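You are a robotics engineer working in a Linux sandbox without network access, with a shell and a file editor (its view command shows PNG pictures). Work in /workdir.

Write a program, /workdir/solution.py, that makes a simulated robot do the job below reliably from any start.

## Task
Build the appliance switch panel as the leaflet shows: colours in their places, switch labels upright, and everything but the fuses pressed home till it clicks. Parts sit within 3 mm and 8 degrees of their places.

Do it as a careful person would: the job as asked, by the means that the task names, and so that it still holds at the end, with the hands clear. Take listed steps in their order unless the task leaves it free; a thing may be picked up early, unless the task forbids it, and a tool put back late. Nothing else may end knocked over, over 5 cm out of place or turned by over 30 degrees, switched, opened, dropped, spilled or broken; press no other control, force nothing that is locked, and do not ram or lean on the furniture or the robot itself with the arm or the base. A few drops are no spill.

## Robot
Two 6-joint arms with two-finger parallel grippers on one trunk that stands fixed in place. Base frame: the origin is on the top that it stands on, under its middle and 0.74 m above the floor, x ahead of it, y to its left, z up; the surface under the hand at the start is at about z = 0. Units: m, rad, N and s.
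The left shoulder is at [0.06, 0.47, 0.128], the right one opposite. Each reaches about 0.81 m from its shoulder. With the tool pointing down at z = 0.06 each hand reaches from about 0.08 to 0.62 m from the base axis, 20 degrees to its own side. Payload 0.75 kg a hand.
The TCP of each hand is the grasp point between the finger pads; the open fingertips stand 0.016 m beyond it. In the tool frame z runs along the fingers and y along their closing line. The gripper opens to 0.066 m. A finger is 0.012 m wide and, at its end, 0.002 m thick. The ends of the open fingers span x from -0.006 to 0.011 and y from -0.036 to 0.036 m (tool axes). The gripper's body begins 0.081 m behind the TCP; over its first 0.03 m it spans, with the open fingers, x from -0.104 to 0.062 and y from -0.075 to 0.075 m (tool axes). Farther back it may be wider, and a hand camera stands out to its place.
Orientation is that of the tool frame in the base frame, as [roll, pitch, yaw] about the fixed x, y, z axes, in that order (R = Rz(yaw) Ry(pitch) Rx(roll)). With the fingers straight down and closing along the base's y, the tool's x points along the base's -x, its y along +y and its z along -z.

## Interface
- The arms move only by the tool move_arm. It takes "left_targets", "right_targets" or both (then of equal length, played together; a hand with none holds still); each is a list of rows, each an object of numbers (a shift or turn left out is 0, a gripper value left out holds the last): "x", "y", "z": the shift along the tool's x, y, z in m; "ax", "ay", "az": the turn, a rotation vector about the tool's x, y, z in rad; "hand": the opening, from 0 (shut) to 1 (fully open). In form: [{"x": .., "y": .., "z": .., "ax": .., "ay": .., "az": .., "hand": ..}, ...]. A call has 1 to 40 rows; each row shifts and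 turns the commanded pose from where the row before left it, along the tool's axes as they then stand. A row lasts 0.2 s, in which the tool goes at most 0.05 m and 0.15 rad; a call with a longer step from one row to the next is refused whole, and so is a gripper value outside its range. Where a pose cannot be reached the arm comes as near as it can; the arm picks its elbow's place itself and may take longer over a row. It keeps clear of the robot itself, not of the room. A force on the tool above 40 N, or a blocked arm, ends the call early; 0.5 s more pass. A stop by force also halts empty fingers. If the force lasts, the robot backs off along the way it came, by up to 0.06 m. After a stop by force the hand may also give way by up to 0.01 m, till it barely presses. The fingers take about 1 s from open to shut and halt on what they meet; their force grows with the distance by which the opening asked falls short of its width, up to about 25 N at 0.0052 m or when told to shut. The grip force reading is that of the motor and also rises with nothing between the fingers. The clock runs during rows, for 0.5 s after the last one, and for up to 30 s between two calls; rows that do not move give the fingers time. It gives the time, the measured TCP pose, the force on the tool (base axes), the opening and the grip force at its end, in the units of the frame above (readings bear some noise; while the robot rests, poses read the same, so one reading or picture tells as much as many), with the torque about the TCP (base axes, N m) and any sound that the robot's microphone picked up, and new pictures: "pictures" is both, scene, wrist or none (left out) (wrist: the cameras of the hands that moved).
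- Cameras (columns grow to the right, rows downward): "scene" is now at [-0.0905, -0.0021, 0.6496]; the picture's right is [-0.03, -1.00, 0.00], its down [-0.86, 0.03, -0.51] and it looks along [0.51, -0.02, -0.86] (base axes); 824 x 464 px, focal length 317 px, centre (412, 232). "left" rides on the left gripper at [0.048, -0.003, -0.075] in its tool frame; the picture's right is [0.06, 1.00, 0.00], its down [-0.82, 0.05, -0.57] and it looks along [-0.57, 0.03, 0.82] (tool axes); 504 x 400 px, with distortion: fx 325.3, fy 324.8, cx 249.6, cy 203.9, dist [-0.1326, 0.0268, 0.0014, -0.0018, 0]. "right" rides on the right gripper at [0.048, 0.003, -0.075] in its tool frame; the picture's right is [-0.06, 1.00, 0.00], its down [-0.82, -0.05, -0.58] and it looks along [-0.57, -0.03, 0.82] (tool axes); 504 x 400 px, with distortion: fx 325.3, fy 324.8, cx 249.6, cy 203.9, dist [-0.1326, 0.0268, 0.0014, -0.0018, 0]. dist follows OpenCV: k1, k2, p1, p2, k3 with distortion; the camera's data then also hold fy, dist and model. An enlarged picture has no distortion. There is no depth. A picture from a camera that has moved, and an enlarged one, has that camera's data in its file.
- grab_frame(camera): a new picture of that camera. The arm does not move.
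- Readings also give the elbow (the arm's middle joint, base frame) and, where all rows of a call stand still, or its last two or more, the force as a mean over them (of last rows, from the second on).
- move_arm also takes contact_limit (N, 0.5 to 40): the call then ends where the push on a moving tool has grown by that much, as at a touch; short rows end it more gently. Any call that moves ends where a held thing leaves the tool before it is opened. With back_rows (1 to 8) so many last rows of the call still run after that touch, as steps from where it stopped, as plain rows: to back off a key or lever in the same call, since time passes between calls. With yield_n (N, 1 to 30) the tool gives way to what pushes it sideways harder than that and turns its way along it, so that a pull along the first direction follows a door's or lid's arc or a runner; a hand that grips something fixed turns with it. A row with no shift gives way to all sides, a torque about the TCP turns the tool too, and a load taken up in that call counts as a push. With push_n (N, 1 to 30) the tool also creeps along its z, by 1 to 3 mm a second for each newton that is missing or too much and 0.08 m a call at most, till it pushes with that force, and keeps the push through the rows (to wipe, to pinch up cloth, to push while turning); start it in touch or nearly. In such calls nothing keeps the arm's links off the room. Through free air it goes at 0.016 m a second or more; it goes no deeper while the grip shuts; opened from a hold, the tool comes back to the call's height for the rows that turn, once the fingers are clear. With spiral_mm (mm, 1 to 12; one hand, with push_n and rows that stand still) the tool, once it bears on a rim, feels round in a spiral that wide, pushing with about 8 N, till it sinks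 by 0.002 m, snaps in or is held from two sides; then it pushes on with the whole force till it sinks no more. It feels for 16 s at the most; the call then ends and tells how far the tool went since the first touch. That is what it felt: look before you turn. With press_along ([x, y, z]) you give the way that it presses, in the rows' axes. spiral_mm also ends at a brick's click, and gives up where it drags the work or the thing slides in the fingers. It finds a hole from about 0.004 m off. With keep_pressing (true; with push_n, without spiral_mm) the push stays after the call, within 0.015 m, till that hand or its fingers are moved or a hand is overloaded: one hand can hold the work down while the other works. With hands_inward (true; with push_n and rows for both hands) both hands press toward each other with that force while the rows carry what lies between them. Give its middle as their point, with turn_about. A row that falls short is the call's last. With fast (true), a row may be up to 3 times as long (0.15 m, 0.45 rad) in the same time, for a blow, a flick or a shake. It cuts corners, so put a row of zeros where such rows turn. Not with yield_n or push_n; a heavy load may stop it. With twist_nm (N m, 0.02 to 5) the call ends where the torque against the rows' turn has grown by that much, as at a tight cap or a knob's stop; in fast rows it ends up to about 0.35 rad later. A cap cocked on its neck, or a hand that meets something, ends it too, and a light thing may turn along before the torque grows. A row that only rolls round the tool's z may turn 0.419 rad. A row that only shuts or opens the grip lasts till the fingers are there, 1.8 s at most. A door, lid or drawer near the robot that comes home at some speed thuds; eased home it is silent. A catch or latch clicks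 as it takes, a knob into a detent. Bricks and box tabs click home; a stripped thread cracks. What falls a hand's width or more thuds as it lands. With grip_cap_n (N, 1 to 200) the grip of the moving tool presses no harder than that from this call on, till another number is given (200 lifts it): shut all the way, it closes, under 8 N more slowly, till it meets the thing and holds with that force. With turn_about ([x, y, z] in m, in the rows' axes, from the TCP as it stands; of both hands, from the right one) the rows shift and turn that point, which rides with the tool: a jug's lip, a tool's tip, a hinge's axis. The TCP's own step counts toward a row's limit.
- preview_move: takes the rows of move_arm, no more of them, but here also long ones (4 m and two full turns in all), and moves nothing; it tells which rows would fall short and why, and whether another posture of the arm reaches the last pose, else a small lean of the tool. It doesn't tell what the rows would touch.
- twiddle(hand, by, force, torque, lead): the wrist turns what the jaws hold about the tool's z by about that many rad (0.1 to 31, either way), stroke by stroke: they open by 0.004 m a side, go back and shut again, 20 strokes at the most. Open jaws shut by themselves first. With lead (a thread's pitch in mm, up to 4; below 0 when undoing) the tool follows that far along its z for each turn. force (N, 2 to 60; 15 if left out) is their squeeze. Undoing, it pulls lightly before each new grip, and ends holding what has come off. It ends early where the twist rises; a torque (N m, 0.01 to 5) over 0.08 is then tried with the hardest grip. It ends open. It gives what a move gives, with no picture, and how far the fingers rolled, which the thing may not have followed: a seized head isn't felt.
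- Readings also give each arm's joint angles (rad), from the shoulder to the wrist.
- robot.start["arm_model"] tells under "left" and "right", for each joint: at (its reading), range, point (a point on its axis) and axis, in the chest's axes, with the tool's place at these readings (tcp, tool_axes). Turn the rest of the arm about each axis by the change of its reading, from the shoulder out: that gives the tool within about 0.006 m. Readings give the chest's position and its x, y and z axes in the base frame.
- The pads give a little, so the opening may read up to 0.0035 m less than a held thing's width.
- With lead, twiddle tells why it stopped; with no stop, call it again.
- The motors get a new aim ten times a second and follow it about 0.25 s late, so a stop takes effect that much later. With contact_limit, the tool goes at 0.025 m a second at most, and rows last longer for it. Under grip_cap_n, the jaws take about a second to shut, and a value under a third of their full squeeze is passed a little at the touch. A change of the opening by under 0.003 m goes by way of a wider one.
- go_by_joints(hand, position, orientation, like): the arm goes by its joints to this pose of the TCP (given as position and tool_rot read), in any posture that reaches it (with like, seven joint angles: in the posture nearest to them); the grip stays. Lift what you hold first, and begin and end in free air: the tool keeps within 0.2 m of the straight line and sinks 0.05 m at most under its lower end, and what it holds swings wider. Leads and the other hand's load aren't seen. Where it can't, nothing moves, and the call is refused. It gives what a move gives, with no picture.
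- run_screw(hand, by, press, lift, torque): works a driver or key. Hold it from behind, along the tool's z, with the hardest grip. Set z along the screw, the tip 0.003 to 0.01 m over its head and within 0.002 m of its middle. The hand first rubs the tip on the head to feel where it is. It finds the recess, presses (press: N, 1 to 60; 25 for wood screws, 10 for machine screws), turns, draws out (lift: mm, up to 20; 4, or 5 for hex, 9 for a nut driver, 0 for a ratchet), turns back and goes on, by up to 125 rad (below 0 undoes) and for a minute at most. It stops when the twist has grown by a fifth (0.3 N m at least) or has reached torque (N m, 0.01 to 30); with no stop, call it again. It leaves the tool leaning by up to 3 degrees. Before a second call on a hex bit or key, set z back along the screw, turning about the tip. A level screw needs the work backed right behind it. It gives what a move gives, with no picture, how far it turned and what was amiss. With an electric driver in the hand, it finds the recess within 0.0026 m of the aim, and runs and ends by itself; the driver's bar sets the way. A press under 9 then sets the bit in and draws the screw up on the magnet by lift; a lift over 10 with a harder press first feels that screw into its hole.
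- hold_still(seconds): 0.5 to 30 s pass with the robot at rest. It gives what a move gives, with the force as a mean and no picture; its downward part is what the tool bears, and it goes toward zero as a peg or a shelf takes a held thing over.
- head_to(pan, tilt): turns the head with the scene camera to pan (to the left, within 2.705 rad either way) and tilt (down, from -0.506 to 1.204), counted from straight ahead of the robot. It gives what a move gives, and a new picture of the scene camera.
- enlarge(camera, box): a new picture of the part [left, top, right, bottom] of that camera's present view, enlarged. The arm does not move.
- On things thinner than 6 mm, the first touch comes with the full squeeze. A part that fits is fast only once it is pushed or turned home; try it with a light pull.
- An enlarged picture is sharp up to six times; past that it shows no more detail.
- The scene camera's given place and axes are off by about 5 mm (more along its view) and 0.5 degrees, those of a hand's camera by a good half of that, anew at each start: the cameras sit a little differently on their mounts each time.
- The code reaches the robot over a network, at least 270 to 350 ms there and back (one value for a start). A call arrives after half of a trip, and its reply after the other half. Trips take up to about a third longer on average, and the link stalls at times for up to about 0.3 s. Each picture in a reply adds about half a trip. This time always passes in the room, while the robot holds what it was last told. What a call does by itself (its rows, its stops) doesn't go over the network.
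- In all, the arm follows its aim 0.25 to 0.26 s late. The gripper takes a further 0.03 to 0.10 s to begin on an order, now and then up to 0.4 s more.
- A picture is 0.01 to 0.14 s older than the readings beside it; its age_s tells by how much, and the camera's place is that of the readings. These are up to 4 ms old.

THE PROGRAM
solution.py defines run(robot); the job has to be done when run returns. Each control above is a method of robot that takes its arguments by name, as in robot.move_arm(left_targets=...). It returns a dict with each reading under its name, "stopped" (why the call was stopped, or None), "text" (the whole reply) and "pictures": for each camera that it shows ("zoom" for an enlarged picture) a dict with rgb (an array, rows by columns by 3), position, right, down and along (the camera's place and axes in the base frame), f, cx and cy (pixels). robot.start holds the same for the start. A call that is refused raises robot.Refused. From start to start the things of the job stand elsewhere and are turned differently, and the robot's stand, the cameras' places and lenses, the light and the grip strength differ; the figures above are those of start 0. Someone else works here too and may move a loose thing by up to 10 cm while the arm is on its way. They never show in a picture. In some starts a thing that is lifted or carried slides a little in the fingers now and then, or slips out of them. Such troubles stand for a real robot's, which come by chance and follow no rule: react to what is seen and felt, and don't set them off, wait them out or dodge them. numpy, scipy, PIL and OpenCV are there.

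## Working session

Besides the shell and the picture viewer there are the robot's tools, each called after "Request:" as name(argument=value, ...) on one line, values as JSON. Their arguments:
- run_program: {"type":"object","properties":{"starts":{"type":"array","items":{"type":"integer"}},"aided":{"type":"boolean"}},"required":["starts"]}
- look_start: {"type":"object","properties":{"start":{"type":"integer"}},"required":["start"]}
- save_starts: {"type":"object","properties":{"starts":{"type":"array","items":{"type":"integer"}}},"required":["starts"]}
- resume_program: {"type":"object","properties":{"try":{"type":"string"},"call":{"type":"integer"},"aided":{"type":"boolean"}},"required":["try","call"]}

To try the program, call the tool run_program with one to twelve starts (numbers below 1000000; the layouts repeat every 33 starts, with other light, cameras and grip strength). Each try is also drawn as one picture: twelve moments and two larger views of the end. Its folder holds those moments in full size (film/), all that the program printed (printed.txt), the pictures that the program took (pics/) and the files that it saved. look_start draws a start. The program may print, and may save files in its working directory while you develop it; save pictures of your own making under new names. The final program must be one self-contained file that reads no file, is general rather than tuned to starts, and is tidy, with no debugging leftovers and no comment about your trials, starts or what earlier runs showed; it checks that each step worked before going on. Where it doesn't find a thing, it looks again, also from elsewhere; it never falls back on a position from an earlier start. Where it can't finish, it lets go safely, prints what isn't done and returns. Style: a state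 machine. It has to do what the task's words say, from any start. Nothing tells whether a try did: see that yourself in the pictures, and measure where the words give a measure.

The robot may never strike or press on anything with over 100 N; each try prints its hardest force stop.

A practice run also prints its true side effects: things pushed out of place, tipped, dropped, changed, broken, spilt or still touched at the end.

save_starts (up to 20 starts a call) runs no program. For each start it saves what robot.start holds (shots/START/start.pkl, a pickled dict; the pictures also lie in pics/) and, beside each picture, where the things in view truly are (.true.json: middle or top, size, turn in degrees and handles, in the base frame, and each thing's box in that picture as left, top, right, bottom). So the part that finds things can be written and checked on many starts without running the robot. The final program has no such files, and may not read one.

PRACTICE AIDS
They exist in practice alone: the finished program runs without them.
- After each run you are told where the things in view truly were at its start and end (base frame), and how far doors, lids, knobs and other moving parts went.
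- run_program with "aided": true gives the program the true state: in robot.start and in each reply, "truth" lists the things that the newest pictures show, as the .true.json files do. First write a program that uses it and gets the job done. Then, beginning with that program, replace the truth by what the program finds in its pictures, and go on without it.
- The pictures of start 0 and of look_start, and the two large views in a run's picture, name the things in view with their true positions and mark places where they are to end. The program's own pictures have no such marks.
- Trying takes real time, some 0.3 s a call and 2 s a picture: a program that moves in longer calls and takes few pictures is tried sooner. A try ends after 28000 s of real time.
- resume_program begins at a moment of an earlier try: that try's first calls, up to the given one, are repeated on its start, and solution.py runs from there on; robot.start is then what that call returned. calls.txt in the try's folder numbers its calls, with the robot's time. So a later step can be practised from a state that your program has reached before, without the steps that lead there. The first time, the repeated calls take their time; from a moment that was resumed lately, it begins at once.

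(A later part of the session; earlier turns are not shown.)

View /workdir/dev/m.png

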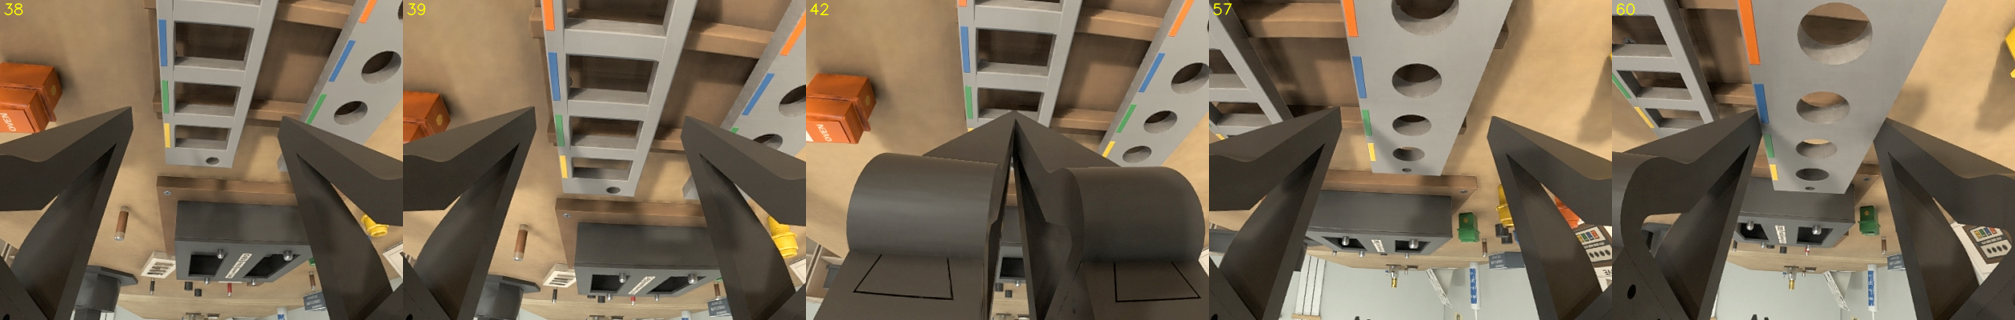

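```bash
cd /workdir; ls; wc -l src/*.py
```

```text
dev
pics
runs
shots
solution.py
src
start0
   80 src/a_geom.py
   45 src/b_kin.py
  369 src/c_vision.py
  158 src/d_parts.py
   84 src/e_kinds.py
  165 src/f_finder.py
  303 src/g_robot.py
  238 src/h_station.py
  165 src/i_plan.py
  321 src/j_job.py
 1928 total
```

```bash
cd /workdir; cat src/a_geom.py src/b_kin.py src/e_kinds.py
```

```text
import copy
import math
from collections import Counter
from dataclasses import dataclass
from itertools import product

import cv2
import numpy as np
from scipy.spatial import ConvexHull
from scipy.spatial.transform import Rotation

MM = 0.001
DEG = math.pi / 180
EX, EY, EZ = np.eye(3)


# ---------------------------------------------------------------- poses

def turn(vector):
    return cv2.Rodrigues(np.asarray(vector, float))[0]


def turn_vector(rot):
    return Rotation.from_matrix(rot).as_rotvec()


def pose(at=(0, 0, 0), rot=None):
    out = np.eye(4)
    out[:3, 3] = at
    if rot is not None:
        out[:3, :3] = rot
    return out


def flat_pose(x, y, z=0.0, yaw=0.0):
    return pose((x, y, z), turn(EZ * yaw))


def inverse(frame):
    return pose(-frame[:3, :3].T @ frame[:3, 3], frame[:3, :3].T)


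def carry(frame, points):
    return np.asarray(points) @ frame[:3, :3].T + frame[:3, 3]


def shifted(frame, by):
    return pose(frame[:3, 3] + by, frame[:3, :3])


def nudged(frame, step):
    """The frame shifted by step[:3] and turned about its origin by step[3:], in the outer axes."""
    return pose(frame[:3, 3] + step[:3], turn(step[3:]) @ frame[:3, :3])


def gap(start, end):
    """The step that nudges start onto end."""
    return np.r_[end[:3, 3] - start[:3, 3], turn_vector(end[:3, :3] @ start[:3, :3].T)]


def heading(frame):
    return math.atan2(frame[1, 0], frame[0, 0])


def lean(frame):
    return math.acos(np.clip(frame[2, 2], -1, 1))


def wrap(angle):
    return (angle + math.pi) % (2 * math.pi) - math.pi


def norm(vector):
    return float(np.linalg.norm(vector))


def unit(vectors):
    return vectors / (np.linalg.norm(vectors, axis=-1, keepdims=True) + 1e-12)


# ---------------------------------------------------------------- arm geometry

UPPER, CRANK, FORE, HAND = 0.300, 0.060, 0.300, 0.200
DOWN = np.diag([-1.0, 1.0, -1.0])


def tool_rot(yaw, tilt=0.0):
    """Fingers down with the camera looking toward yaw; tilt swings the fingertips that way."""
    return turn(EZ * yaw) @ turn(-EY * tilt) @ DOWN


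def links(shoulder, joints):
    """The tool's frame, and a point and the axis of each of the six joints."""
    frame, points, axes = pose(shoulder), [], []
    steps = ((0, 0, 0), (0, 0, 0), (CRANK, 0, UPPER), (0, 0, FORE), (0, 0, 0), (0, 0, 0))
    for step, axis, angle in zip(steps, (EZ, EY, EY, EZ, EY, EZ), joints):
        frame = frame @ pose(step, turn(axis * angle))
        points.append(frame[:3, 3])
        axes.append(frame[:3, :3] @ axis)
    return frame @ pose(EZ * HAND), np.array(points), np.array(axes)


def jacobian(shoulder, joints, point=None):
    tool, points, axes = links(shoulder, joints)
    point = tool[:3, 3] if point is None else point
    return np.vstack([np.cross(axes, point - points).T, axes.T])


def solve_joints(shoulder, tool, roll=0.0, stretch=False):
    """The elbow-up joints for a tool frame, the last one nearest to roll. Out of reach: None, or stretched to it."""
    wrist = tool[:3, 3] - HAND * tool[:3, 2] - shoulder
    upper, span = math.hypot(UPPER, CRANK), norm(wrist)
    if not stretch and not 0.02 < span < upper + FORE:
        return None
    span = min(max(span, 0.02), upper + FORE - 1e-6)
    waist = math.atan2(wrist[1], wrist[0])
    slope = math.atan2(math.hypot(*wrist[:2]), wrist[2])
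    lift = slope - math.acos((upper ** 2 + span ** 2 - FORE ** 2) / (2 * upper * span)) - math.atan2(CRANK, UPPER)
    fore = slope + math.acos((FORE ** 2 + span ** 2 - upper ** 2) / (2 * FORE * span))
    rest = (turn(EZ * waist) @ turn(EY * fore)).T @ tool[:3, :3]
    last = math.atan2(rest[2, 1], -rest[2, 0])
    return np.array([waist, lift, fore - lift, math.atan2(rest[1, 2], rest[0, 2]),
                     math.acos(np.clip(rest[2, 2], -1, 1)), roll + wrap(last - roll)])


# ---------------------------------------------------------------- the parts and the order of work

@dataclass(eq=False)
class Kind:
    """A kind of part and how it is handled. Lengths in mm; heights from the part's underside."""

    name: str
    shape: Shape
    period: float   # the turn about its axis after which it looks the same; 0 if it is round
    home: float     # the height of its underside over the deck when it is home
    entry: float    # how far above home it first meets the panel
    hold: float     # the height at which the fingers take it
    floor: float    # the lowest that the fingertips may come beside it
    widths: tuple   # its widths there along x and y
    ledge: tuple    # the height at which it is pressed home, and the opening for that

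    def __post_init__(self):
        self.corners = np.vstack(self.shape.corners)
        self.size = np.ptp(self.corners, axis=0)
        self.centre = EZ * self.size[2] / 2
        self.long = self.size[1] > 0.1

    def turns(self, step):
        """The yaws at which it looks different."""
        return np.arange(0, self.period - 1e-6, step) if self.period else np.zeros(1)

    def twins(self):
        """Turns about its axis that change nothing."""
        return [flat_pose(0, 0, 0, yaw) for yaw in np.arange(0, 2 * math.pi - 1e-6, self.period or 15 * DEG)]


YOKES = [Kind(name + " yoke", yoke_shape(name == "fuse"), 2 * math.pi, 0, 11, 5, 2, (46, None), (8, 38))
         for name in ("switch", "fuse")]
COVERS = [Kind(name + " cover", cover_shape(name == "fuse"), math.pi, 0.5, 17, 8, 4, (52, None), (13, 43))
          for name in ("switch", "fuse")]
SWITCH = Kind("switch", switch_shape(), 2 * math.pi, -14, 22, 32, 27, (32.2, 22.1), (24, 33.8))
BARREL = Kind("barrel", barrel_shape(), 0, -14, 22, 32, 27.5, (21, None), (24, 22.6))
FUSE = Kind("fuse", fuse_shape(), 0, 1, 26, 33, 28, (10, None), None)
CAP = Kind("cap", cap_shape(), 0, 22, 19, 14, 9, (22, None), (20, 8))

CIRCUITS = ("orange", "blue", "green", "yellow")
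RATINGS = ("brown", "black", "brown", "red")


@dataclass(eq=False)
class Step:
    """One part of the panel: its kind, its colour and its place on the deck in mm."""

    kind: Kind
    colour: str
    x: float
    y: float = 0.0

    def __post_init__(self):
        self.slot = pose(np.array([self.x, self.y, self.kind.home]) * MM)

    def __str__(self):
        place = "" if self.kind.long else " for place %d" % (SLOTS.index(self.y) + 1)
        return "%s %s%s" % (self.colour, self.kind.name, place)


def leaflet_stages():
    """The leaflet's stages in their order; within a stage the order is free."""
    def row(kind, colours, x):
        return [Step(kind, colour, x, y) for colour, y in zip(colours, SLOTS)]

    def pair(kinds, colour):
        return [Step(kind, colour, x) for kind, x in zip(kinds, (-ROW, ROW))]

    return [pair(YOKES, "grey"), row(SWITCH, CIRCUITS, -ROW), row(BARREL, CIRCUITS, ROW), pair(COVERS, "white"),
            row(FUSE, RATINGS, ROW), row(CAP, ["black"] * 4, ROW)]


@dataclass(eq=False)
class Part:
    """A loose part where it was last seen."""

    kind: Kind
    colour: str
    frame: np.ndarray
    score: float = 0.0

    def middle(self):
        return carry(self.frame, self.kind.centre)
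```

```bash
cd /workdir; cat src/g_robot.py
```

```text
# ---------------------------------------------------------------- the robot

SIDES = ("left", "right")
OPEN = 0.066
TIP = np.array([3.7, 0.0, 16.0]) * MM
STIFFNESS = np.array([170.0, 230.0, 430.0, 90.0, 135.0, 30.0])


def rod(start, end, width):
    """A drum of this width in mm round a line, as a shape and its frame."""
    way = unit(end - start)
    rot = turn(unit(np.cross(EZ, way)) * math.acos(np.clip(way[2], -1, 1)))
    return block_shape(width, -width / 2, norm(end - start) / MM + width / 2), pose(start, rot)


FOOT, COLUMN = block_shape(226, 0, 8), block_shape(152, 0, 200)
MAST = [(block_shape(104, 0, 45), np.eye(4)), (block_shape(76, 0, 95), np.eye(4)),
        rod(np.array([-0.002, 0, 0.1]), np.array([-0.09, 0, 0.5]), 40)]


def camera_frame(picture):
    u, _, vt = np.linalg.svd(np.column_stack([picture["right"], picture["down"], picture["along"]]))
    return pose(picture["position"], u @ vt)


def weight_torques(shoulder, joints):
    """Roughly what the arm's own weight asks of each joint."""
    tool, points, axes = links(shoulder, joints)
    torques = np.zeros(6)
    for mass, at, count in ((0.8, points[1:3].mean(0), 2), (0.6, points[2:4].mean(0), 3), (0.2, points[4], 3),
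                            (0.9, points[4] + 0.08 * tool[:3, 2], 6)):
        torques[:count] += (np.cross(at - points, -9.81 * mass * EZ) * axes).sum(1)[:count]
    return torques


def tool_heading(frame):
    """The yaw of tool_rot that closes the fingers along the same line."""
    return math.atan2(-frame[0, 1], frame[1, 1])


class Link:
    """The robot's controls with the newest readings, and the sounds heard, call by call."""

    def __init__(self, robot):
        self.robot, self.reading, self.sounds = robot, robot.start, []

    def call(self, control, **arguments):
        reply = getattr(self.robot, control)(**arguments)
        if "left_position" in reply:
            self.reading = reply
        if reply.get("heard"):
            self.sounds.append(str(reply["heard"]))
        return reply

    def heard(self, sound, since):
        return any(sound in sounds for sounds in self.sounds[since:])

    def clicked(self, since):
        """Whether a catch has taken since that many sounds, with nothing coming loose afterwards."""
        catches = [sounds for sounds in self.sounds[since:] if "snap" in sounds or "pop" in sounds]
        return bool(catches) and "pop" not in catches[-1]


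class Calibration:
    """A Kalman filter for what the readings leave out: joint offsets and flex, camera mounts, the housing's place."""

    ARMS = {"left": 0, "right": 18}
    HOUSING, SCENE = slice(36, 42), slice(42, 48)

    def __init__(self):
        arm = np.r_[np.full(6, 0.03), np.array([0.1, 1, 6, 6, 6, 0.1]) * MM, np.full(3, 5 * MM), np.full(3, 0.4 * DEG)]
        housing = (0.3, 0.3, 0.7 * MM, 0.02 * DEG, 0.02 * DEG, 3 * DEG)
        self.state = np.zeros(48)
        self.spread = np.diag(np.r_[arm, arm, housing, np.full(3, 6 * MM), np.full(3, 0.5 * DEG)] ** 2)
        self.state[38] = DECK * MM

    def bend(self, arm, joints, state=None):
        """How far the joints truly stand from these readings."""
        own = (self.state if state is None else state)[self.ARMS[arm.side]:]
        return own[:6] + own[6:12] * weight_torques(arm.shoulder, joints)

    def tool(self, arm, joints, state=None):
        return links(arm.shoulder, joints + self.bend(arm, joints, state))[0]

    def mount(self, arm, state=None):
        return nudged(arm.mount, (self.state if state is None else state)[self.ARMS[arm.side]:][12:18])

    def housing(self, state=None):
        return nudged(np.eye(4), (self.state if state is None else state)[self.HOUSING])

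    def scene(self, given, state=None):
        return given @ nudged(np.eye(4), (self.state if state is None else state)[self.SCENE])

    def expect(self, predict, floor):
        """The frame that predict makes of the state, its slopes by the state, and its information matrix."""
        frame = predict(self.state)
        slopes = np.column_stack([gap(frame, predict(self.state + step)) for step in np.eye(48) * 1e-5]) / 1e-5
        return frame, slopes, np.linalg.inv(slopes @ self.spread @ slopes.T + floor)

    def learn(self, frame, slopes, fit, floor):
        """Takes in a fit of the frame that was expected; returns how surprising it was."""
        noise = np.linalg.inv(fit.told + belief(0.1, 1.0)) + floor
        miss = gap(frame, fit.frame)
        weight = np.linalg.inv(slopes @ self.spread @ slopes.T + noise)
        surprise = float(miss @ weight @ miss)
        weight = np.linalg.inv(slopes @ self.spread @ slopes.T + noise * max(1.0, surprise / 15))
        gain = self.spread @ slopes.T @ weight
        self.state = self.state + gain @ miss
        self.spread = self.spread - gain @ slopes @ self.spread
        return surprise


class Friction:
    """Learns how far each joint trails its aim: an offset, and a dead band to either side of it."""

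    def __init__(self):
        self.offset = np.zeros(6)
        self.band = np.array([3.5, 17.0, 9.0, 3.5, 3.5, 4.5]) * MM
        self.spread = np.array([np.diag([4 * MM, 0.3 * band]) ** 2 for band in self.band])

    def lag(self, load, way):
        sag = np.array([0, -4 + 3.5 * load[1], 7, 0, 1.5, 0]) * MM
        return sag + self.offset - way * self.band

    def learn(self, miss, way, travel):
        for j in range(6):
            self.spread[j] += np.diag([0.7 * MM + min(0.03 * travel, 4 * MM), 0.03 * self.band[j]]) ** 2
            if way[j]:
                slopes = np.array([1.0, -way[j]])
                gain = self.spread[j] @ slopes / (slopes @ self.spread[j] @ slopes + (1.2 * MM) ** 2)
                self.offset[j] += gain[0] * miss[j]
                self.band[j] = max(self.band[j] + gain[1] * miss[j], 1 * MM)
                self.spread[j] -= np.outer(gain, slopes @ self.spread[j])


class Arm:
    """One arm, moved by true tool frames: it allows for the calibration and for the joints' friction."""

    def __init__(self, link, calibration, side):
        self.link, self.calibration, self.side = link, calibration, side
        self.shoulder = np.array(link.reading["arm_model"][side]["point"][1]) + link.reading["chest position"]
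        self.mount = inverse(self.read_frame()) @ camera_frame(link.reading["pictures"][side])
        self.friction = Friction()
        start = self.read_frame()
        self.aim = pose(start[:3, 3] + 5 * MM * EZ, tool_rot(tool_heading(start)))
        self.short = False

    def read(self, name):
        return self.link.reading[self.side + "_" + name]

    def read_frame(self):
        return pose(self.read("position"), Rotation.from_euler("xyz", self.read("tool_rot")).as_matrix())

    def joints(self):
        roll = self.read("joint angles")[6] * (-1 if self.side == "left" else 1)
        return solve_joints(self.shoulder, self.read_frame(), roll, stretch=True)

    def tool(self):
        return self.calibration.tool(self, self.joints())

    def opening(self):
        return self.read("grip_width")

    def readings_for(self, tool, roll=0.0):
        joints = solve_joints(self.shoulder, tool, roll, stretch=True)
        return joints - self.calibration.bend(self, joints - self.calibration.bend(self, joints))

    def glide(self, start, end, pace, around=False):
        """Frames that ease from start to end: straight, or round the shoulder with the wrist's roll kept in range."""
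        ends = [start, end]
        offsets = [frame[:3, 3] - self.shoulder for frame in ends]
        polar = np.array([(math.atan2(y, x), math.hypot(x, y), z) for x, y, z in offsets])
        yaws = [bearing + wrap(tool_heading(frame) - bearing) for frame, bearing in zip(ends, polar[:, 0])]
        if not around:
            yaws[1] = yaws[0] + wrap(yaws[1] - yaws[0])
        rests = [turn(-EZ * yaw) @ frame[:3, :3] for frame, yaw in zip(ends, yaws)]
        swing = turn_vector(rests[1] @ rests[0].T)
        length = norm(offsets[1] - offsets[0]) * (1.3 if around else 1.0)
        count = math.ceil(1.7 * max(length / pace, (abs(yaws[1] - yaws[0]) + norm(swing)) / 0.14)) + 1
        frames = []
        for share in np.arange(1, count + 1) / count:
            share -= 0.7 * math.sin(2 * math.pi * share) / (2 * math.pi)
            bearing, radius, height = polar[0] + share * (polar[1] - polar[0])
            offset = np.array([radius * math.cos(bearing), radius * math.sin(bearing), height]) if around else (
                offsets[0] + share * (offsets[1] - offsets[0]))
            rot = turn(EZ * (yaws[0] + share * (yaws[1] - yaws[0]))) @ turn(swing * share) @ rests[0]
            frames.append(pose(self.shoulder + offset, rot))
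        return frames

    def go(self, tool, pace=0.03, **options):
        return self.follow(self.glide(self.tool(), tool, pace), **options)

    def follow(self, frames, **options):
        path = [self.joints()]
        for frame in frames:
            path.append(self.readings_for(frame, path[-1][5]))
        return self.steer(path[1:], **options)

    def steer(self, path, free=True, **options):
        """Moves through joint readings; only in free air does the miss at the end tell about friction."""
        before = anchor = self.joints()
        lag = before - self.aim_joints()
        way, aims = np.zeros(6), []
        for k, joints in enumerate(path):
            ahead = path[min(k + 1, len(path) - 1)] - anchor
            moving = np.abs(ahead) > 1 * MM
            way, anchor = np.where(moving, np.sign(ahead), way), np.where(moving, joints, anchor)
            aim = joints - np.where(way, self.friction.lag(weight_torques(self.shoulder, joints), way), lag)
            aims.append(links(self.shoulder, aim)[0])
        view = self.send(aims, **options)
        if free and not self.short:
            self.friction.learn(self.joints() - path[-1], way, norm(path[-1] - before))
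        return view

    def creep(self, point, shift, twist=0.0, rub=0.0, **options):
        """Shifts a point a little: up or down by the whole arm, sideways by the wrist, which has the least friction.

        With rub, the point goes round a spiral of that radius on its way."""
        joints = self.joints()
        slopes = jacobian(self.shoulder, joints + self.calibration.bend(self, joints), point)
        ways = np.column_stack([np.linalg.solve(slopes, np.eye(6)[2]), np.eye(6)[:, 3:]])
        step = ways @ np.linalg.solve(slopes[[0, 1, 2, 5]] @ ways, np.r_[shift, twist])
        count = math.ceil(norm(shift) / (3 * MM)) + 1
        path = [joints + step * share for share in np.arange(1, count + 1) / count]
        for angle in np.arange(1, 25) * math.pi / 4 if rub else ():
            circle = rub * abs(math.sin(angle / 6)) ** 0.5 * np.array([math.cos(angle), math.sin(angle), 6 * math.sin(0.7 * angle)])
            path.append(joints + step + np.r_[0, 0, 0, np.linalg.solve(slopes[[0, 1, 5], 3:], circle)])
        return self.steer(path, **options)

    def give(self, point):
        """How far the point yields to a push from below, in m/N."""
        return float(jacobian(self.shoulder, self.joints(), point)[2] ** 2 @ (1 / STIFFNESS))

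    def rebase(self, tool):
        """Goes to a frame in free air by the joints, after which the commanded pose is known exactly."""
        self.aim = links(self.shoulder, self.readings_for(tool))[0]
        self.link.call("go_by_joints", hand=self.side, position=self.aim[:3, 3].tolist(),
                       orientation=Rotation.from_matrix(self.aim[:3, :3]).as_euler("xyz").tolist())

    def aim_joints(self):
        return solve_joints(self.shoulder, self.aim, self.joints()[5], stretch=True)

    def bear(self, force, **options):
        """Winds up the joints so that the fingertips push with this much more force; returns their give in m/N."""
        joints = self.aim_joints()
        slopes = jacobian(self.shoulder, joints, carry(self.aim, TIP))[:3]
        self.send([links(self.shoulder, joints + slopes.T @ force / STIFFNESS)[0]], **options)
        return float((slopes.T @ unit(force)) ** 2 @ (1 / STIFFNESS))

    def rows(self, aims, shift, angle):
        """Rows that lead through these aims in steps no longer than shift and angle, and the last aim."""
        rows, now = [], self.aim
        for aim in aims:
            step = gap(now, aim)
            count = math.ceil(max(norm(step[:3]) / shift, norm(step[3:]) / angle, 1e-9))
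            for _ in range(count):
                local = np.kron(np.eye(2), now[:3, :3].T) @ step / count
                rows.append(dict(zip(("x", "y", "z", "ax", "ay", "az"), map(float, local))))
                now = nudged(now, step / count)
        return rows, now

    def can_follow(self, frames):
        """Asks the robot whether it would keep clear of itself on the way through these frames."""
        stride = math.ceil(len(frames) / 30)
        aims = [links(self.shoulder, self.readings_for(frame))[0] for frame in frames[::-stride][::-1]]
        reply = self.link.call("preview_move", **{self.side + "_targets": self.rows(aims, 1.0, 3.0)[0]})
        return "robot's body" not in reply["text"]

    def send(self, aims, hand=None, still=0, picture=False, **options):
        """Plays these aims as rows, one after the other."""
        rows, self.aim = self.rows(aims, 0.049, 0.148)
        if hand is not None:
            rows = rows or [{}]
            rows[0]["hand"] = float(np.clip(hand / OPEN, 0, 1))
        rows += [{}] * still
        while rows:
            batch, rows = rows[:40], rows[40:]
            pictures = "wrist" if picture and not rows else "none"
            reply = self.link.call("move_arm", **{self.side + "_targets": batch}, pictures=pictures, **options)
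            self.short = bool(reply["stopped"]) or any("out of reach" in key for key in reply)
            if self.short:
                self.aim = self.read_frame()
                break
        if picture and self.side not in reply["pictures"]:
            reply = self.link.call("grab_frame", camera=self.side)
        return self.view(reply["pictures"][self.side]) if picture else None

    def view(self, picture):
        return View(picture, self.tool() @ self.calibration.mount(self))

    def jaws(self):
        """The fingers as something that hides edges."""
        return jaw_shape(self.opening()), self.tool()

    def foot(self):
        at = pose(self.shoulder * (1, 1, 0))
        return [(FOOT, at), (COLUMN, at)]

    def limbs(self):
        tool, points, _ = links(self.shoulder, self.joints())
        return [rod(points[1], points[2], 90), rod(points[2], points[4], 70), rod(points[4], tool[:3, 3], 150)]
```

```bash
cd /workdir; cat src/c_vision.py
```

```text
# ---------------------------------------------------------------- edge models

class Shape:
    """A rigid thing as edges that a camera can see and convex solids that hide edges. Built in mm."""

    def __init__(self, spacing):
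        self.spacing = spacing
        self.rows = np.zeros((0, 16))
        self.walls = []
        self.solids = []
        self.corners = []

    def _add(self, points, along, face_a, face_b, bright, weight):
        n = len(points)
        parts = [np.broadcast_to(p, (n, 3)) for p in (np.asarray(points) * MM, along, face_a, face_b, bright)]
        self.rows = np.vstack([self.rows, np.column_stack(parts + [np.full(n, weight)])])

    def line(self, a, b, face_a, face_b, bright=(0, 0, 0), weight=1.0, count=None):
        """A straight edge between two faces; bright points to its brighter side where that is known."""
        a, b = np.array(a, float), np.array(b, float)
        n = count or max(2, round(norm(b - a) / self.spacing))
        share = (np.arange(n) + 1.0) / (n + 1)
        self._add(a + share[:, None] * (b - a), unit(b - a), face_a, face_b, bright, weight)

    def rect(self, centre, size, faces=((0, 1), (0, 1)), bright=0, weight=1.0, rot=None):
        """A level rectangle between two faces, each given by the outward and upward part of its normal."""
        rot = np.eye(3) if rot is None else rot
        half = np.array([size[0], size[1], 0.0]) / 2
        for out, side in ((EX, EY), (-EX, EY), (EY, EX), (-EY, EX)):
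            self.line(centre + rot @ ((out - side) * half), centre + rot @ ((out + side) * half),
                      *(rot @ (out * a + EZ * b) for a, b in faces), rot @ out * bright, weight)

    def ring(self, centre, diameter, faces=((0, 1), (0, 1)), bright=0, weight=1.0):
        n = max(12, round(math.pi * diameter / self.spacing))
        angle = (np.arange(n) + 0.5) * 2 * math.pi / n
        out = np.column_stack([np.cos(angle), np.sin(angle), np.zeros(n)])
        self._add(centre + out * diameter / 2, np.cross(EZ, out), *(out * a + EZ * b for a, b in faces),
                  out * bright, weight)

    def posts(self, size, low, high, weight=1.0, bevel=0.0):
        """The four upright edges of a box, each split in two by a bevel."""
        for sx, sy in product((-1, 1), repeat=2):
            x, y, slant = sx * size[0] / 2, sy * size[1] / 2, unit(np.array([sx, sy, 0.0]))
            edges = [(x, y - sy * bevel, EX * sx, slant), (x - sx * bevel, y, slant, EY * sy)]
            for x, y, face_a, face_b in edges if bevel else [(x, y, EX * sx, EY * sy)]:
                self.line((x, y, low), (x, y, high), face_a, face_b, weight=weight)

    def wall(self, diameter, low, high, weight=1.0, at=(0, 0)):
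        """The wall of an upright cylinder, whose outline depends on the viewpoint."""
        n = max(2, round((high - low) / self.spacing))
        heights = low + (np.arange(n) + 1.0) / (n + 1) * (high - low)
        self.walls.append((np.array([at[0], at[1], 0.0]) * MM, diameter / 2 * MM, heights * MM, weight))

    def tier(self, size, low, high, under=0.0, over=0.0, weight=1.0, at=(0, 0)):
        """A drum (size is its diameter) or a box with bevels at its foot and top; None leaves that end bare."""
        rim = self.ring if np.isscalar(size) else self.rect
        size, slant, levels = np.array(size, float), math.sqrt(0.5), []
        for z, bevel, up in ((low, under, -1), (high, over, 1)):
            if bevel:
                rim((*at, z), size - 2 * bevel, ((0, up), (slant, slant * up)), weight=weight)
                rim((*at, z - up * bevel), size, ((1, 0), (slant, slant * up)), weight=weight)
            elif bevel is not None:
                rim((*at, z), size, ((0, up), (1, 0)), weight=weight)
            levels += [(z, size - 2 * (bevel or 0)), (z - up * (bevel or 0), size)]
        if size.ndim:
            self.posts(size, levels[1][0], levels[3][0], weight, min(over or under or 0, 0.5))
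            outline = np.array(list(product((-0.5, 0.5), repeat=2)))
        else:
            self.wall(size, levels[1][0], levels[3][0], weight, at)
            outline = np.array([(math.cos(a), math.sin(a)) for a in np.arange(16) * math.pi / 8]) / 2
        self.solid([(*(point + at), z) for z, width in levels for point in outline * width])

    def solid(self, points):
        points = np.asarray(points, float) * MM
        self.solids.append(np.unique(ConvexHull(points).equations.round(7), axis=0))
        self.corners.append(points)

    def box(self, size, low, high, at=(0, 0)):
        self.solid([(at[0] + sx * size[0] / 2, at[1] + sy * size[1] / 2, z)
                    for sx, sy, z in product((-1, 1), (-1, 1), (low, high))])

    def join(self, other, frame):
        """Takes in another upright shape at this frame."""
        rows = other.rows.copy()
        rows[:, :15] = (rows[:, :15].reshape(-1, 3) @ frame[:3, :3].T).reshape(-1, 15)
        rows[:, :3] += frame[:3, 3]
        self.rows = np.vstack([self.rows, rows])
        self.walls += [(carry(frame, at), *rest) for at, *rest in other.walls]
        self.solids += [planes @ inverse(frame) for planes in other.solids]
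        self.corners += [carry(frame, points) for points in other.corners]
        return self

    def edges(self, eye):
        """Rows of point, direction, two faces, bright side and weight that face the eye."""
        sight = unit(eye - self.rows[:, :3])
        facing = np.sort([(sight * self.rows[:, 6:9]).sum(1), (sight * self.rows[:, 9:12]).sum(1)], axis=0)
        alike = (self.rows[:, 6:9] * self.rows[:, 9:12]).sum(1)
        rows = self.rows.copy()
        rows[(facing[0] > 0.1) & (alike > 0.5) & (alike < 0.9), 15] *= 0.25
        found = [rows[facing[1] > np.where(alike > 0.9, 0.12, 0.0)]]
        for at, radius, heights, weight in self.walls:
            away = norm((eye - at)[:2])
            if away < 1.2 * radius:
                continue
            for sign in (-1, 1):
                angle = math.atan2(*(eye - at)[1::-1]) + sign * math.acos(radius / away)
                rows = np.zeros((len(heights), 16))
                rows[:, :3] = at + radius * np.array([math.cos(angle), math.sin(angle), 0]) + heights[:, None] * EZ
                rows[:, 3:6], rows[:, 15] = EZ, weight
                found.append(rows)
        return np.vstack(found)

    def hides(self, eye, points, margin):
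        """Which of the points lie behind the solids, grown by margin, as seen from the eye."""
        hidden = np.zeros(len(points), bool)
        rays = points - eye
        ways = unit(rays)
        for planes, corners in zip(self.solids, self.corners):
            middle = corners.mean(0)
            radius = np.linalg.norm(corners - middle, axis=1).max() + 2 * abs(margin)
            near = ~hidden & ((ways @ (middle - eye)) ** 2 > norm(middle - eye) ** 2 - radius ** 2)
            rate = rays[near] @ planes[:, :3].T
            rate[np.abs(rate) < 1e-12] = 1e-12
            reach = -(planes[:, :3] @ eye + planes[:, 3] - margin) / rate
            enter = np.where(rate < 0, reach, 0).max(1)
            hidden[near] = enter < np.minimum(np.where(rate > 0, reach, 9).min(1), 1)
        return hidden

    def distance(self, points, limit):
        """How far each point lies outside the solids, up to limit; too little near their edges, never too much."""
        out = np.full(len(points), limit)
        every = np.vstack(self.corners)
        close = np.flatnonzero(((points > every.min(0) - limit) & (points < every.max(0) + limit)).all(1))
        for planes, corners in zip(self.solids, self.corners) if len(close) else ():
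            near = close[((points[close] > corners.min(0) - limit) & (points[close] < corners.max(0) + limit)).all(1)]
            out[near] = np.minimum(out[near], (points[near] @ planes[:, :3].T + planes[:, 3]).max(1))
        return out


class View:
    """A picture with its lens and the frame of its camera (x right, y down, z ahead)."""

    def __init__(self, picture, frame):
        self.rgb = np.ascontiguousarray(picture["rgb"])
        self.soft = cv2.GaussianBlur(self.rgb.astype(np.float32), (0, 0), 0.7)
        self.focal = np.array([picture["f"], picture.get("fy", picture["f"])], float)
        self.centre = np.array([picture["cx"], picture["cy"]], float) - 0.5
        self.dist = np.array(picture["dist"], float) if picture.get("dist") is not None else np.zeros(5)
        self.size = np.array(self.rgb.shape[1::-1])
        self.frame = frame
        self._maps = None

    @property
    def eye(self):
        return self.frame[:3, 3]

    def crop(self, pixel, radius):
        """The part of this view round a pixel, and where its corner lies."""
        left, top = np.clip(np.round(pixel - radius), 0, self.size - 8).astype(int)
        right, bottom = np.clip(np.round(pixel + radius), (left + 8, top + 8), self.size).astype(int)
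        part = copy.copy(self)
        part.rgb, part.soft = self.rgb[top:bottom, left:right], self.soft[top:bottom, left:right]
        part.centre, part.size, part._maps = self.centre - (left, top), np.array([right - left, bottom - top]), None
        return part, np.s_[top:bottom, left:right]

    def scale(self, point):
        """Pixels to the metre at a point."""
        return self.focal[0] / max((point - self.eye) @ self.frame[:3, 2], 0.02)

    def outline(self, things, grow=0):
        """A mask of the pixels that these pairs of shape and frame cover, grown by so many pixels."""
        mask = np.zeros(self.size[::-1], np.uint8)
        for shape, frame in things:
            for corners in shape.corners:
                points = carry(frame, corners)
                depth = (points - self.eye) @ self.frame[:3, 2]
                if depth.max() > 0.02 and depth.min() < 0.02:
                    front, back = points[depth >= 0.02, None], points[depth < 0.02]
                    share = (depth[depth >= 0.02, None] - 0.02) / (depth[depth >= 0.02, None] - depth[depth < 0.02])
                    points = np.vstack([front[:, 0], (front + share[..., None] * (back - front)).reshape(-1, 3)])
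                if depth.max() > 0.02:
                    hull = cv2.convexHull(np.round(self.project(points) * 8).astype(np.int32))
                    cv2.fillConvexPoly(mask, hull, 1, shift=3)
        return grown(mask, grow)

    def project(self, points):
        local = (np.atleast_2d(points) - self.eye) @ self.frame[:3, :3]
        x, y = np.clip(local[:, :2] / np.maximum(local[:, 2:], 1e-4), -4, 4).T
        k1, k2, p1, p2, _ = self.dist
        r2 = x * x + y * y
        radial = 1 + k1 * r2 + k2 * r2 * r2
        bent = np.column_stack([x * radial + 2 * p1 * x * y + p2 * (r2 + 2 * x * x),
                                y * radial + p1 * (r2 + 2 * y * y) + 2 * p2 * x * y])
        return bent * self.focal + self.centre

    def rays(self, pixels):
        plain = (np.atleast_2d(pixels) - self.centre) / self.focal
        plain = cv2.undistortPoints(plain[:, None, :].astype(np.float64), np.eye(3), self.dist)[:, 0]
        return unit(np.column_stack([plain, np.ones(len(plain))])) @ self.frame[:3, :3].T

    def on_level(self, pixels, height):
        rays = self.rays(pixels)
        return self.eye + rays * (height - self.eye[2]) / np.minimum(rays[:, 2:], -1e-3)

    def inside(self, pixels, border=3):
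        return ((pixels > border) & (pixels < self.size - 1 - border)).all(-1)

    def colours(self, pixels):
        pixels = np.asarray(pixels, np.float32)
        grid = pixels.reshape(len(pixels), -1, 2)
        out = cv2.remap(self.soft, grid[..., 0], grid[..., 1], cv2.INTER_LINEAR, borderMode=cv2.BORDER_REPLICATE)
        return out.reshape(pixels.shape[:-1] + (3,))

    def edge_maps(self):
        """How edge-like each pixel is across twelve directions: brightening, then either way."""
        if self._maps is None:
            gx, gy = (cv2.Sobel(self.soft, -1, *d, ksize=3, scale=1 / 8) for d in ((1, 0), (0, 1)))
            floor = edge_floor(self.soft.mean(2))
            total = np.sqrt((gx * gx + gy * gy).mean(2)) + 1e-3
            rising, falling, either = [], [], []
            for angle in np.arange(12) * math.pi / 12:
                slope = gx * math.cos(angle) + gy * math.sin(angle)
                size = np.sqrt((slope * slope).mean(2))
                like = (size / total) ** 8 * size ** 2 / (size ** 2 + 2 * floor ** 2)
                up = slope.sum(2) > 0
                for maps, layer in ((rising, like * up), (falling, like * ~up), (either, like)):
                    maps.append(cv2.GaussianBlur(layer.astype(np.float32), (0, 0), 1.6))
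            self._maps = np.array(rising + falling + either)
        return self._maps


def grown(mask, pixels):
    disc = cv2.getStructuringElement(cv2.MORPH_ELLIPSE, (2 * round(abs(pixels)) + 1,) * 2)
    return (cv2.dilate if pixels > 0 else cv2.erode)(mask.astype(np.uint8), disc).astype(bool)


def edge_floor(brightness):
    return 1.0 + 0.016 * brightness


class Trace:
    """The edge points of a shape that one view should show, and where the picture has edges near them."""

    def __init__(self, view, shape, frame, blockers=()):
        eye = carry(inverse(frame), view.eye)
        rows = shape.edges(eye)
        rows = rows[~shape.hides(eye, rows[:, :3], -0.25 * MM)]
        points = carry(frame, rows[:, :3])
        keep = view.inside(view.project(points)) & ((points - view.eye) @ view.frame[:3, 2] > 0.02)
        for other, place, margin in blockers:
            back = inverse(place)
            keep[keep] = ~other.hides(carry(back, view.eye), carry(back, points[keep]), margin)
        self.view, self.rows = view, rows[keep]
        self.place(frame)

    def place(self, frame):
        view, rot = self.view, frame[:3, :3]
        self.points = carry(frame, self.rows[:, :3])
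        self.pixels = view.project(self.points)
        run = view.project(self.points + self.rows[:, 3:6] @ rot.T * 1e-4) - self.pixels
        self.along = unit(run)
        self.across = self.along[:, ::-1] * (1, -1)
        side = view.project(self.points + self.rows[:, 12:15] @ rot.T * 1e-4) - self.pixels
        self.sign = np.sign((side * self.across).sum(1).round(9))
        self.weight = self.rows[:, 15]

    def measure(self, reach):
        """Offset to the likeliest edge within reach pixels of each point, and how clear that edge is."""
        steps = np.arange(-math.ceil(reach) - 2, math.ceil(reach) + 2.1, 0.5)
        line = self.pixels[:, None] + steps[None, :, None] * self.across[:, None]
        profile = sum(self.view.colours(line + k * self.along[:, None]) for k in (-1.5, 0, 1.5)) / 3
        slope = profile[:, 2:] - profile[:, :-2]
        size = np.sqrt((slope * slope).mean(2))
        floor = edge_floor(profile[:, 1:-1].mean(2))
        left, mid, right = size[:, :-2], size[:, 1:-1], size[:, 2:]
        offset = steps[2:-2] + 0.25 * (left - right) / np.minimum(left - 2 * mid + right, -1e-6)
        clear = mid ** 2 / (mid ** 2 + 2 * floor[:, 1:-1] ** 2) * (mid >= left) * (mid > right)
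        clear *= self.sign[:, None] * slope[:, 1:-1].sum(2) >= 0
        merit = clear * (mid + 1e-6) ** 0.3 * np.exp(-(steps[2:-2] / reach) ** 2) * (np.abs(offset) < reach + 0.5)
        best = (np.arange(len(merit)), merit.argmax(1))
        found = merit[best] > 0
        return offset[best] * found, clear[best] * found

    def slopes(self, pivot):
        """Pixels across each edge for a shift of the shape and a turn about the pivot."""
        view = self.view
        local = (self.points - view.eye) @ view.frame[:3, :3]
        side = self.across * view.focal / local[:, 2:]
        shift = np.column_stack([side, -(side * local[:, :2]).sum(1) / local[:, 2]]) @ view.frame[:3, :3].T
        return np.hstack([shift, np.cross(self.points - pivot, shift)])


class Fit:
    """A fitted frame, the share of its expected edges that were found and what they tell about it."""

    def __init__(self, frame, share=0.0, count=0, told=None):
        self.frame, self.share, self.count = frame, share, count
        self.told = np.zeros((6, 6)) if told is None else told


def belief(shift, angle, axes=None):
    """The information matrix of a guess that is good to these spreads along and about the axes."""
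    axes = np.kron(np.eye(2), np.eye(3) if axes is None else axes)
    spread = np.r_[np.broadcast_to(shift, 3), np.broadcast_to(angle, 3)]
    return axes @ np.diag(spread ** -2.0) @ axes.T


def refine(views, shape, frame, trust, guess=None, blockers=(), reaches=(5, 3, 2, 1.5)):
    """Moves the frame till the shape's edges lie on those of the views; trust ties it to the guess."""
    guess = frame if guess is None else guess
    fit = Fit(frame)
    for reach in reaches:
        traces = [t for t in (Trace(v, shape, frame, blockers) for v in views) if len(t.rows)]
        if not traces:
            return Fit(frame)
        for _ in range(3):
            slopes = np.vstack([t.slopes(frame[:3, 3]) for t in traces])
            offset, clear = np.hstack([t.measure(reach) for t in traces])
            weight = np.hstack([t.weight for t in traces])
            step, pull = np.zeros(6), trust @ gap(frame, guess)
            for _ in range(4):
                miss = offset - slopes @ step
                scale = 0.3 * reach
                vote = weight * clear / (1 + (miss / scale) ** 2) ** 1.5 / (3 * scale) ** 2
                told = (slopes.T * vote) @ slopes
                step = np.linalg.solve(told + trust, (slopes.T * vote) @ offset + pull)
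            frame = nudged(frame, step)
            for trace in traces:
                trace.place(frame)
        hit = np.minimum(1.5 * clear, 1) * np.exp(-(miss / 1.2) ** 2)
        fit = Fit(frame, float(hit @ weight / weight.sum()), len(weight), told)
    return fit


def slide(view, shape, frame, blockers, reach):
    """The best score of the shape's edges when slid up to reach pixels, and the frame swung there."""
    trace = Trace(view, shape, frame, blockers)
    if len(trace.rows) < 12:
        return 0.0, frame
    pick = np.linspace(0, len(trace.rows) - 1, min(len(trace.rows), 260)).astype(int)
    sign = trace.sign[pick]
    across = trace.across[pick] * np.where(sign < 0, -1, 1)[:, None]
    layer = np.round(np.arctan2(across[:, 1], across[:, 0]) * 12 / math.pi).astype(int) % 24
    layer = np.where(sign == 0, 24 + layer % 12, layer)
    maps, reach = view.edge_maps(), int(reach)
    score = np.zeros((2 * reach + 1, 2 * reach + 1), np.float32)
    width, height = view.size
    for (u, v), k, weight in zip(np.round(trace.pixels[pick]).astype(int), layer, trace.weight[pick]):
        u0, v0 = max(u - reach, 0), max(v - reach, 0)
        u1, v1 = min(u + reach + 1, width), min(v + reach + 1, height)
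        score[v0 - v + reach:v1 - v + reach, u0 - u + reach:u1 - u + reach] += weight * maps[k, v0:v1, u0:u1]
    dv, du = np.unravel_index(score.argmax(), score.shape)
    middle = trace.pixels.mean(0)
    before, after = view.rays([middle, middle + (du - reach, dv - reach)])
    swing = pose(view.eye) @ pose(rot=turn(np.cross(before, after))) @ pose(-view.eye)
    return float(score.max() / trace.weight[pick].sum()), swing @ frame


def search(views, shape, guess, trust, reach, blockers=(), rolls=(0,), depths=(0,), starts=None, keep=3):
    """Finds the shape near the guess: slides it over the first view, then refines the best places."""
    view, tried = views[0], []
    for start, roll, depth in product(starts or [guess], rolls, depths):
        sight = unit(start[:3, 3] - view.eye)
        tried.append(slide(view, shape, nudged(start, np.r_[sight * depth, sight * roll]), blockers, reach))
    tried.sort(key=lambda t: -t[0])
    fits = [refine(views, shape, frame, trust, guess, blockers) for _, frame in tried[:keep]]
    return max(fits, key=lambda f: f.share)
```

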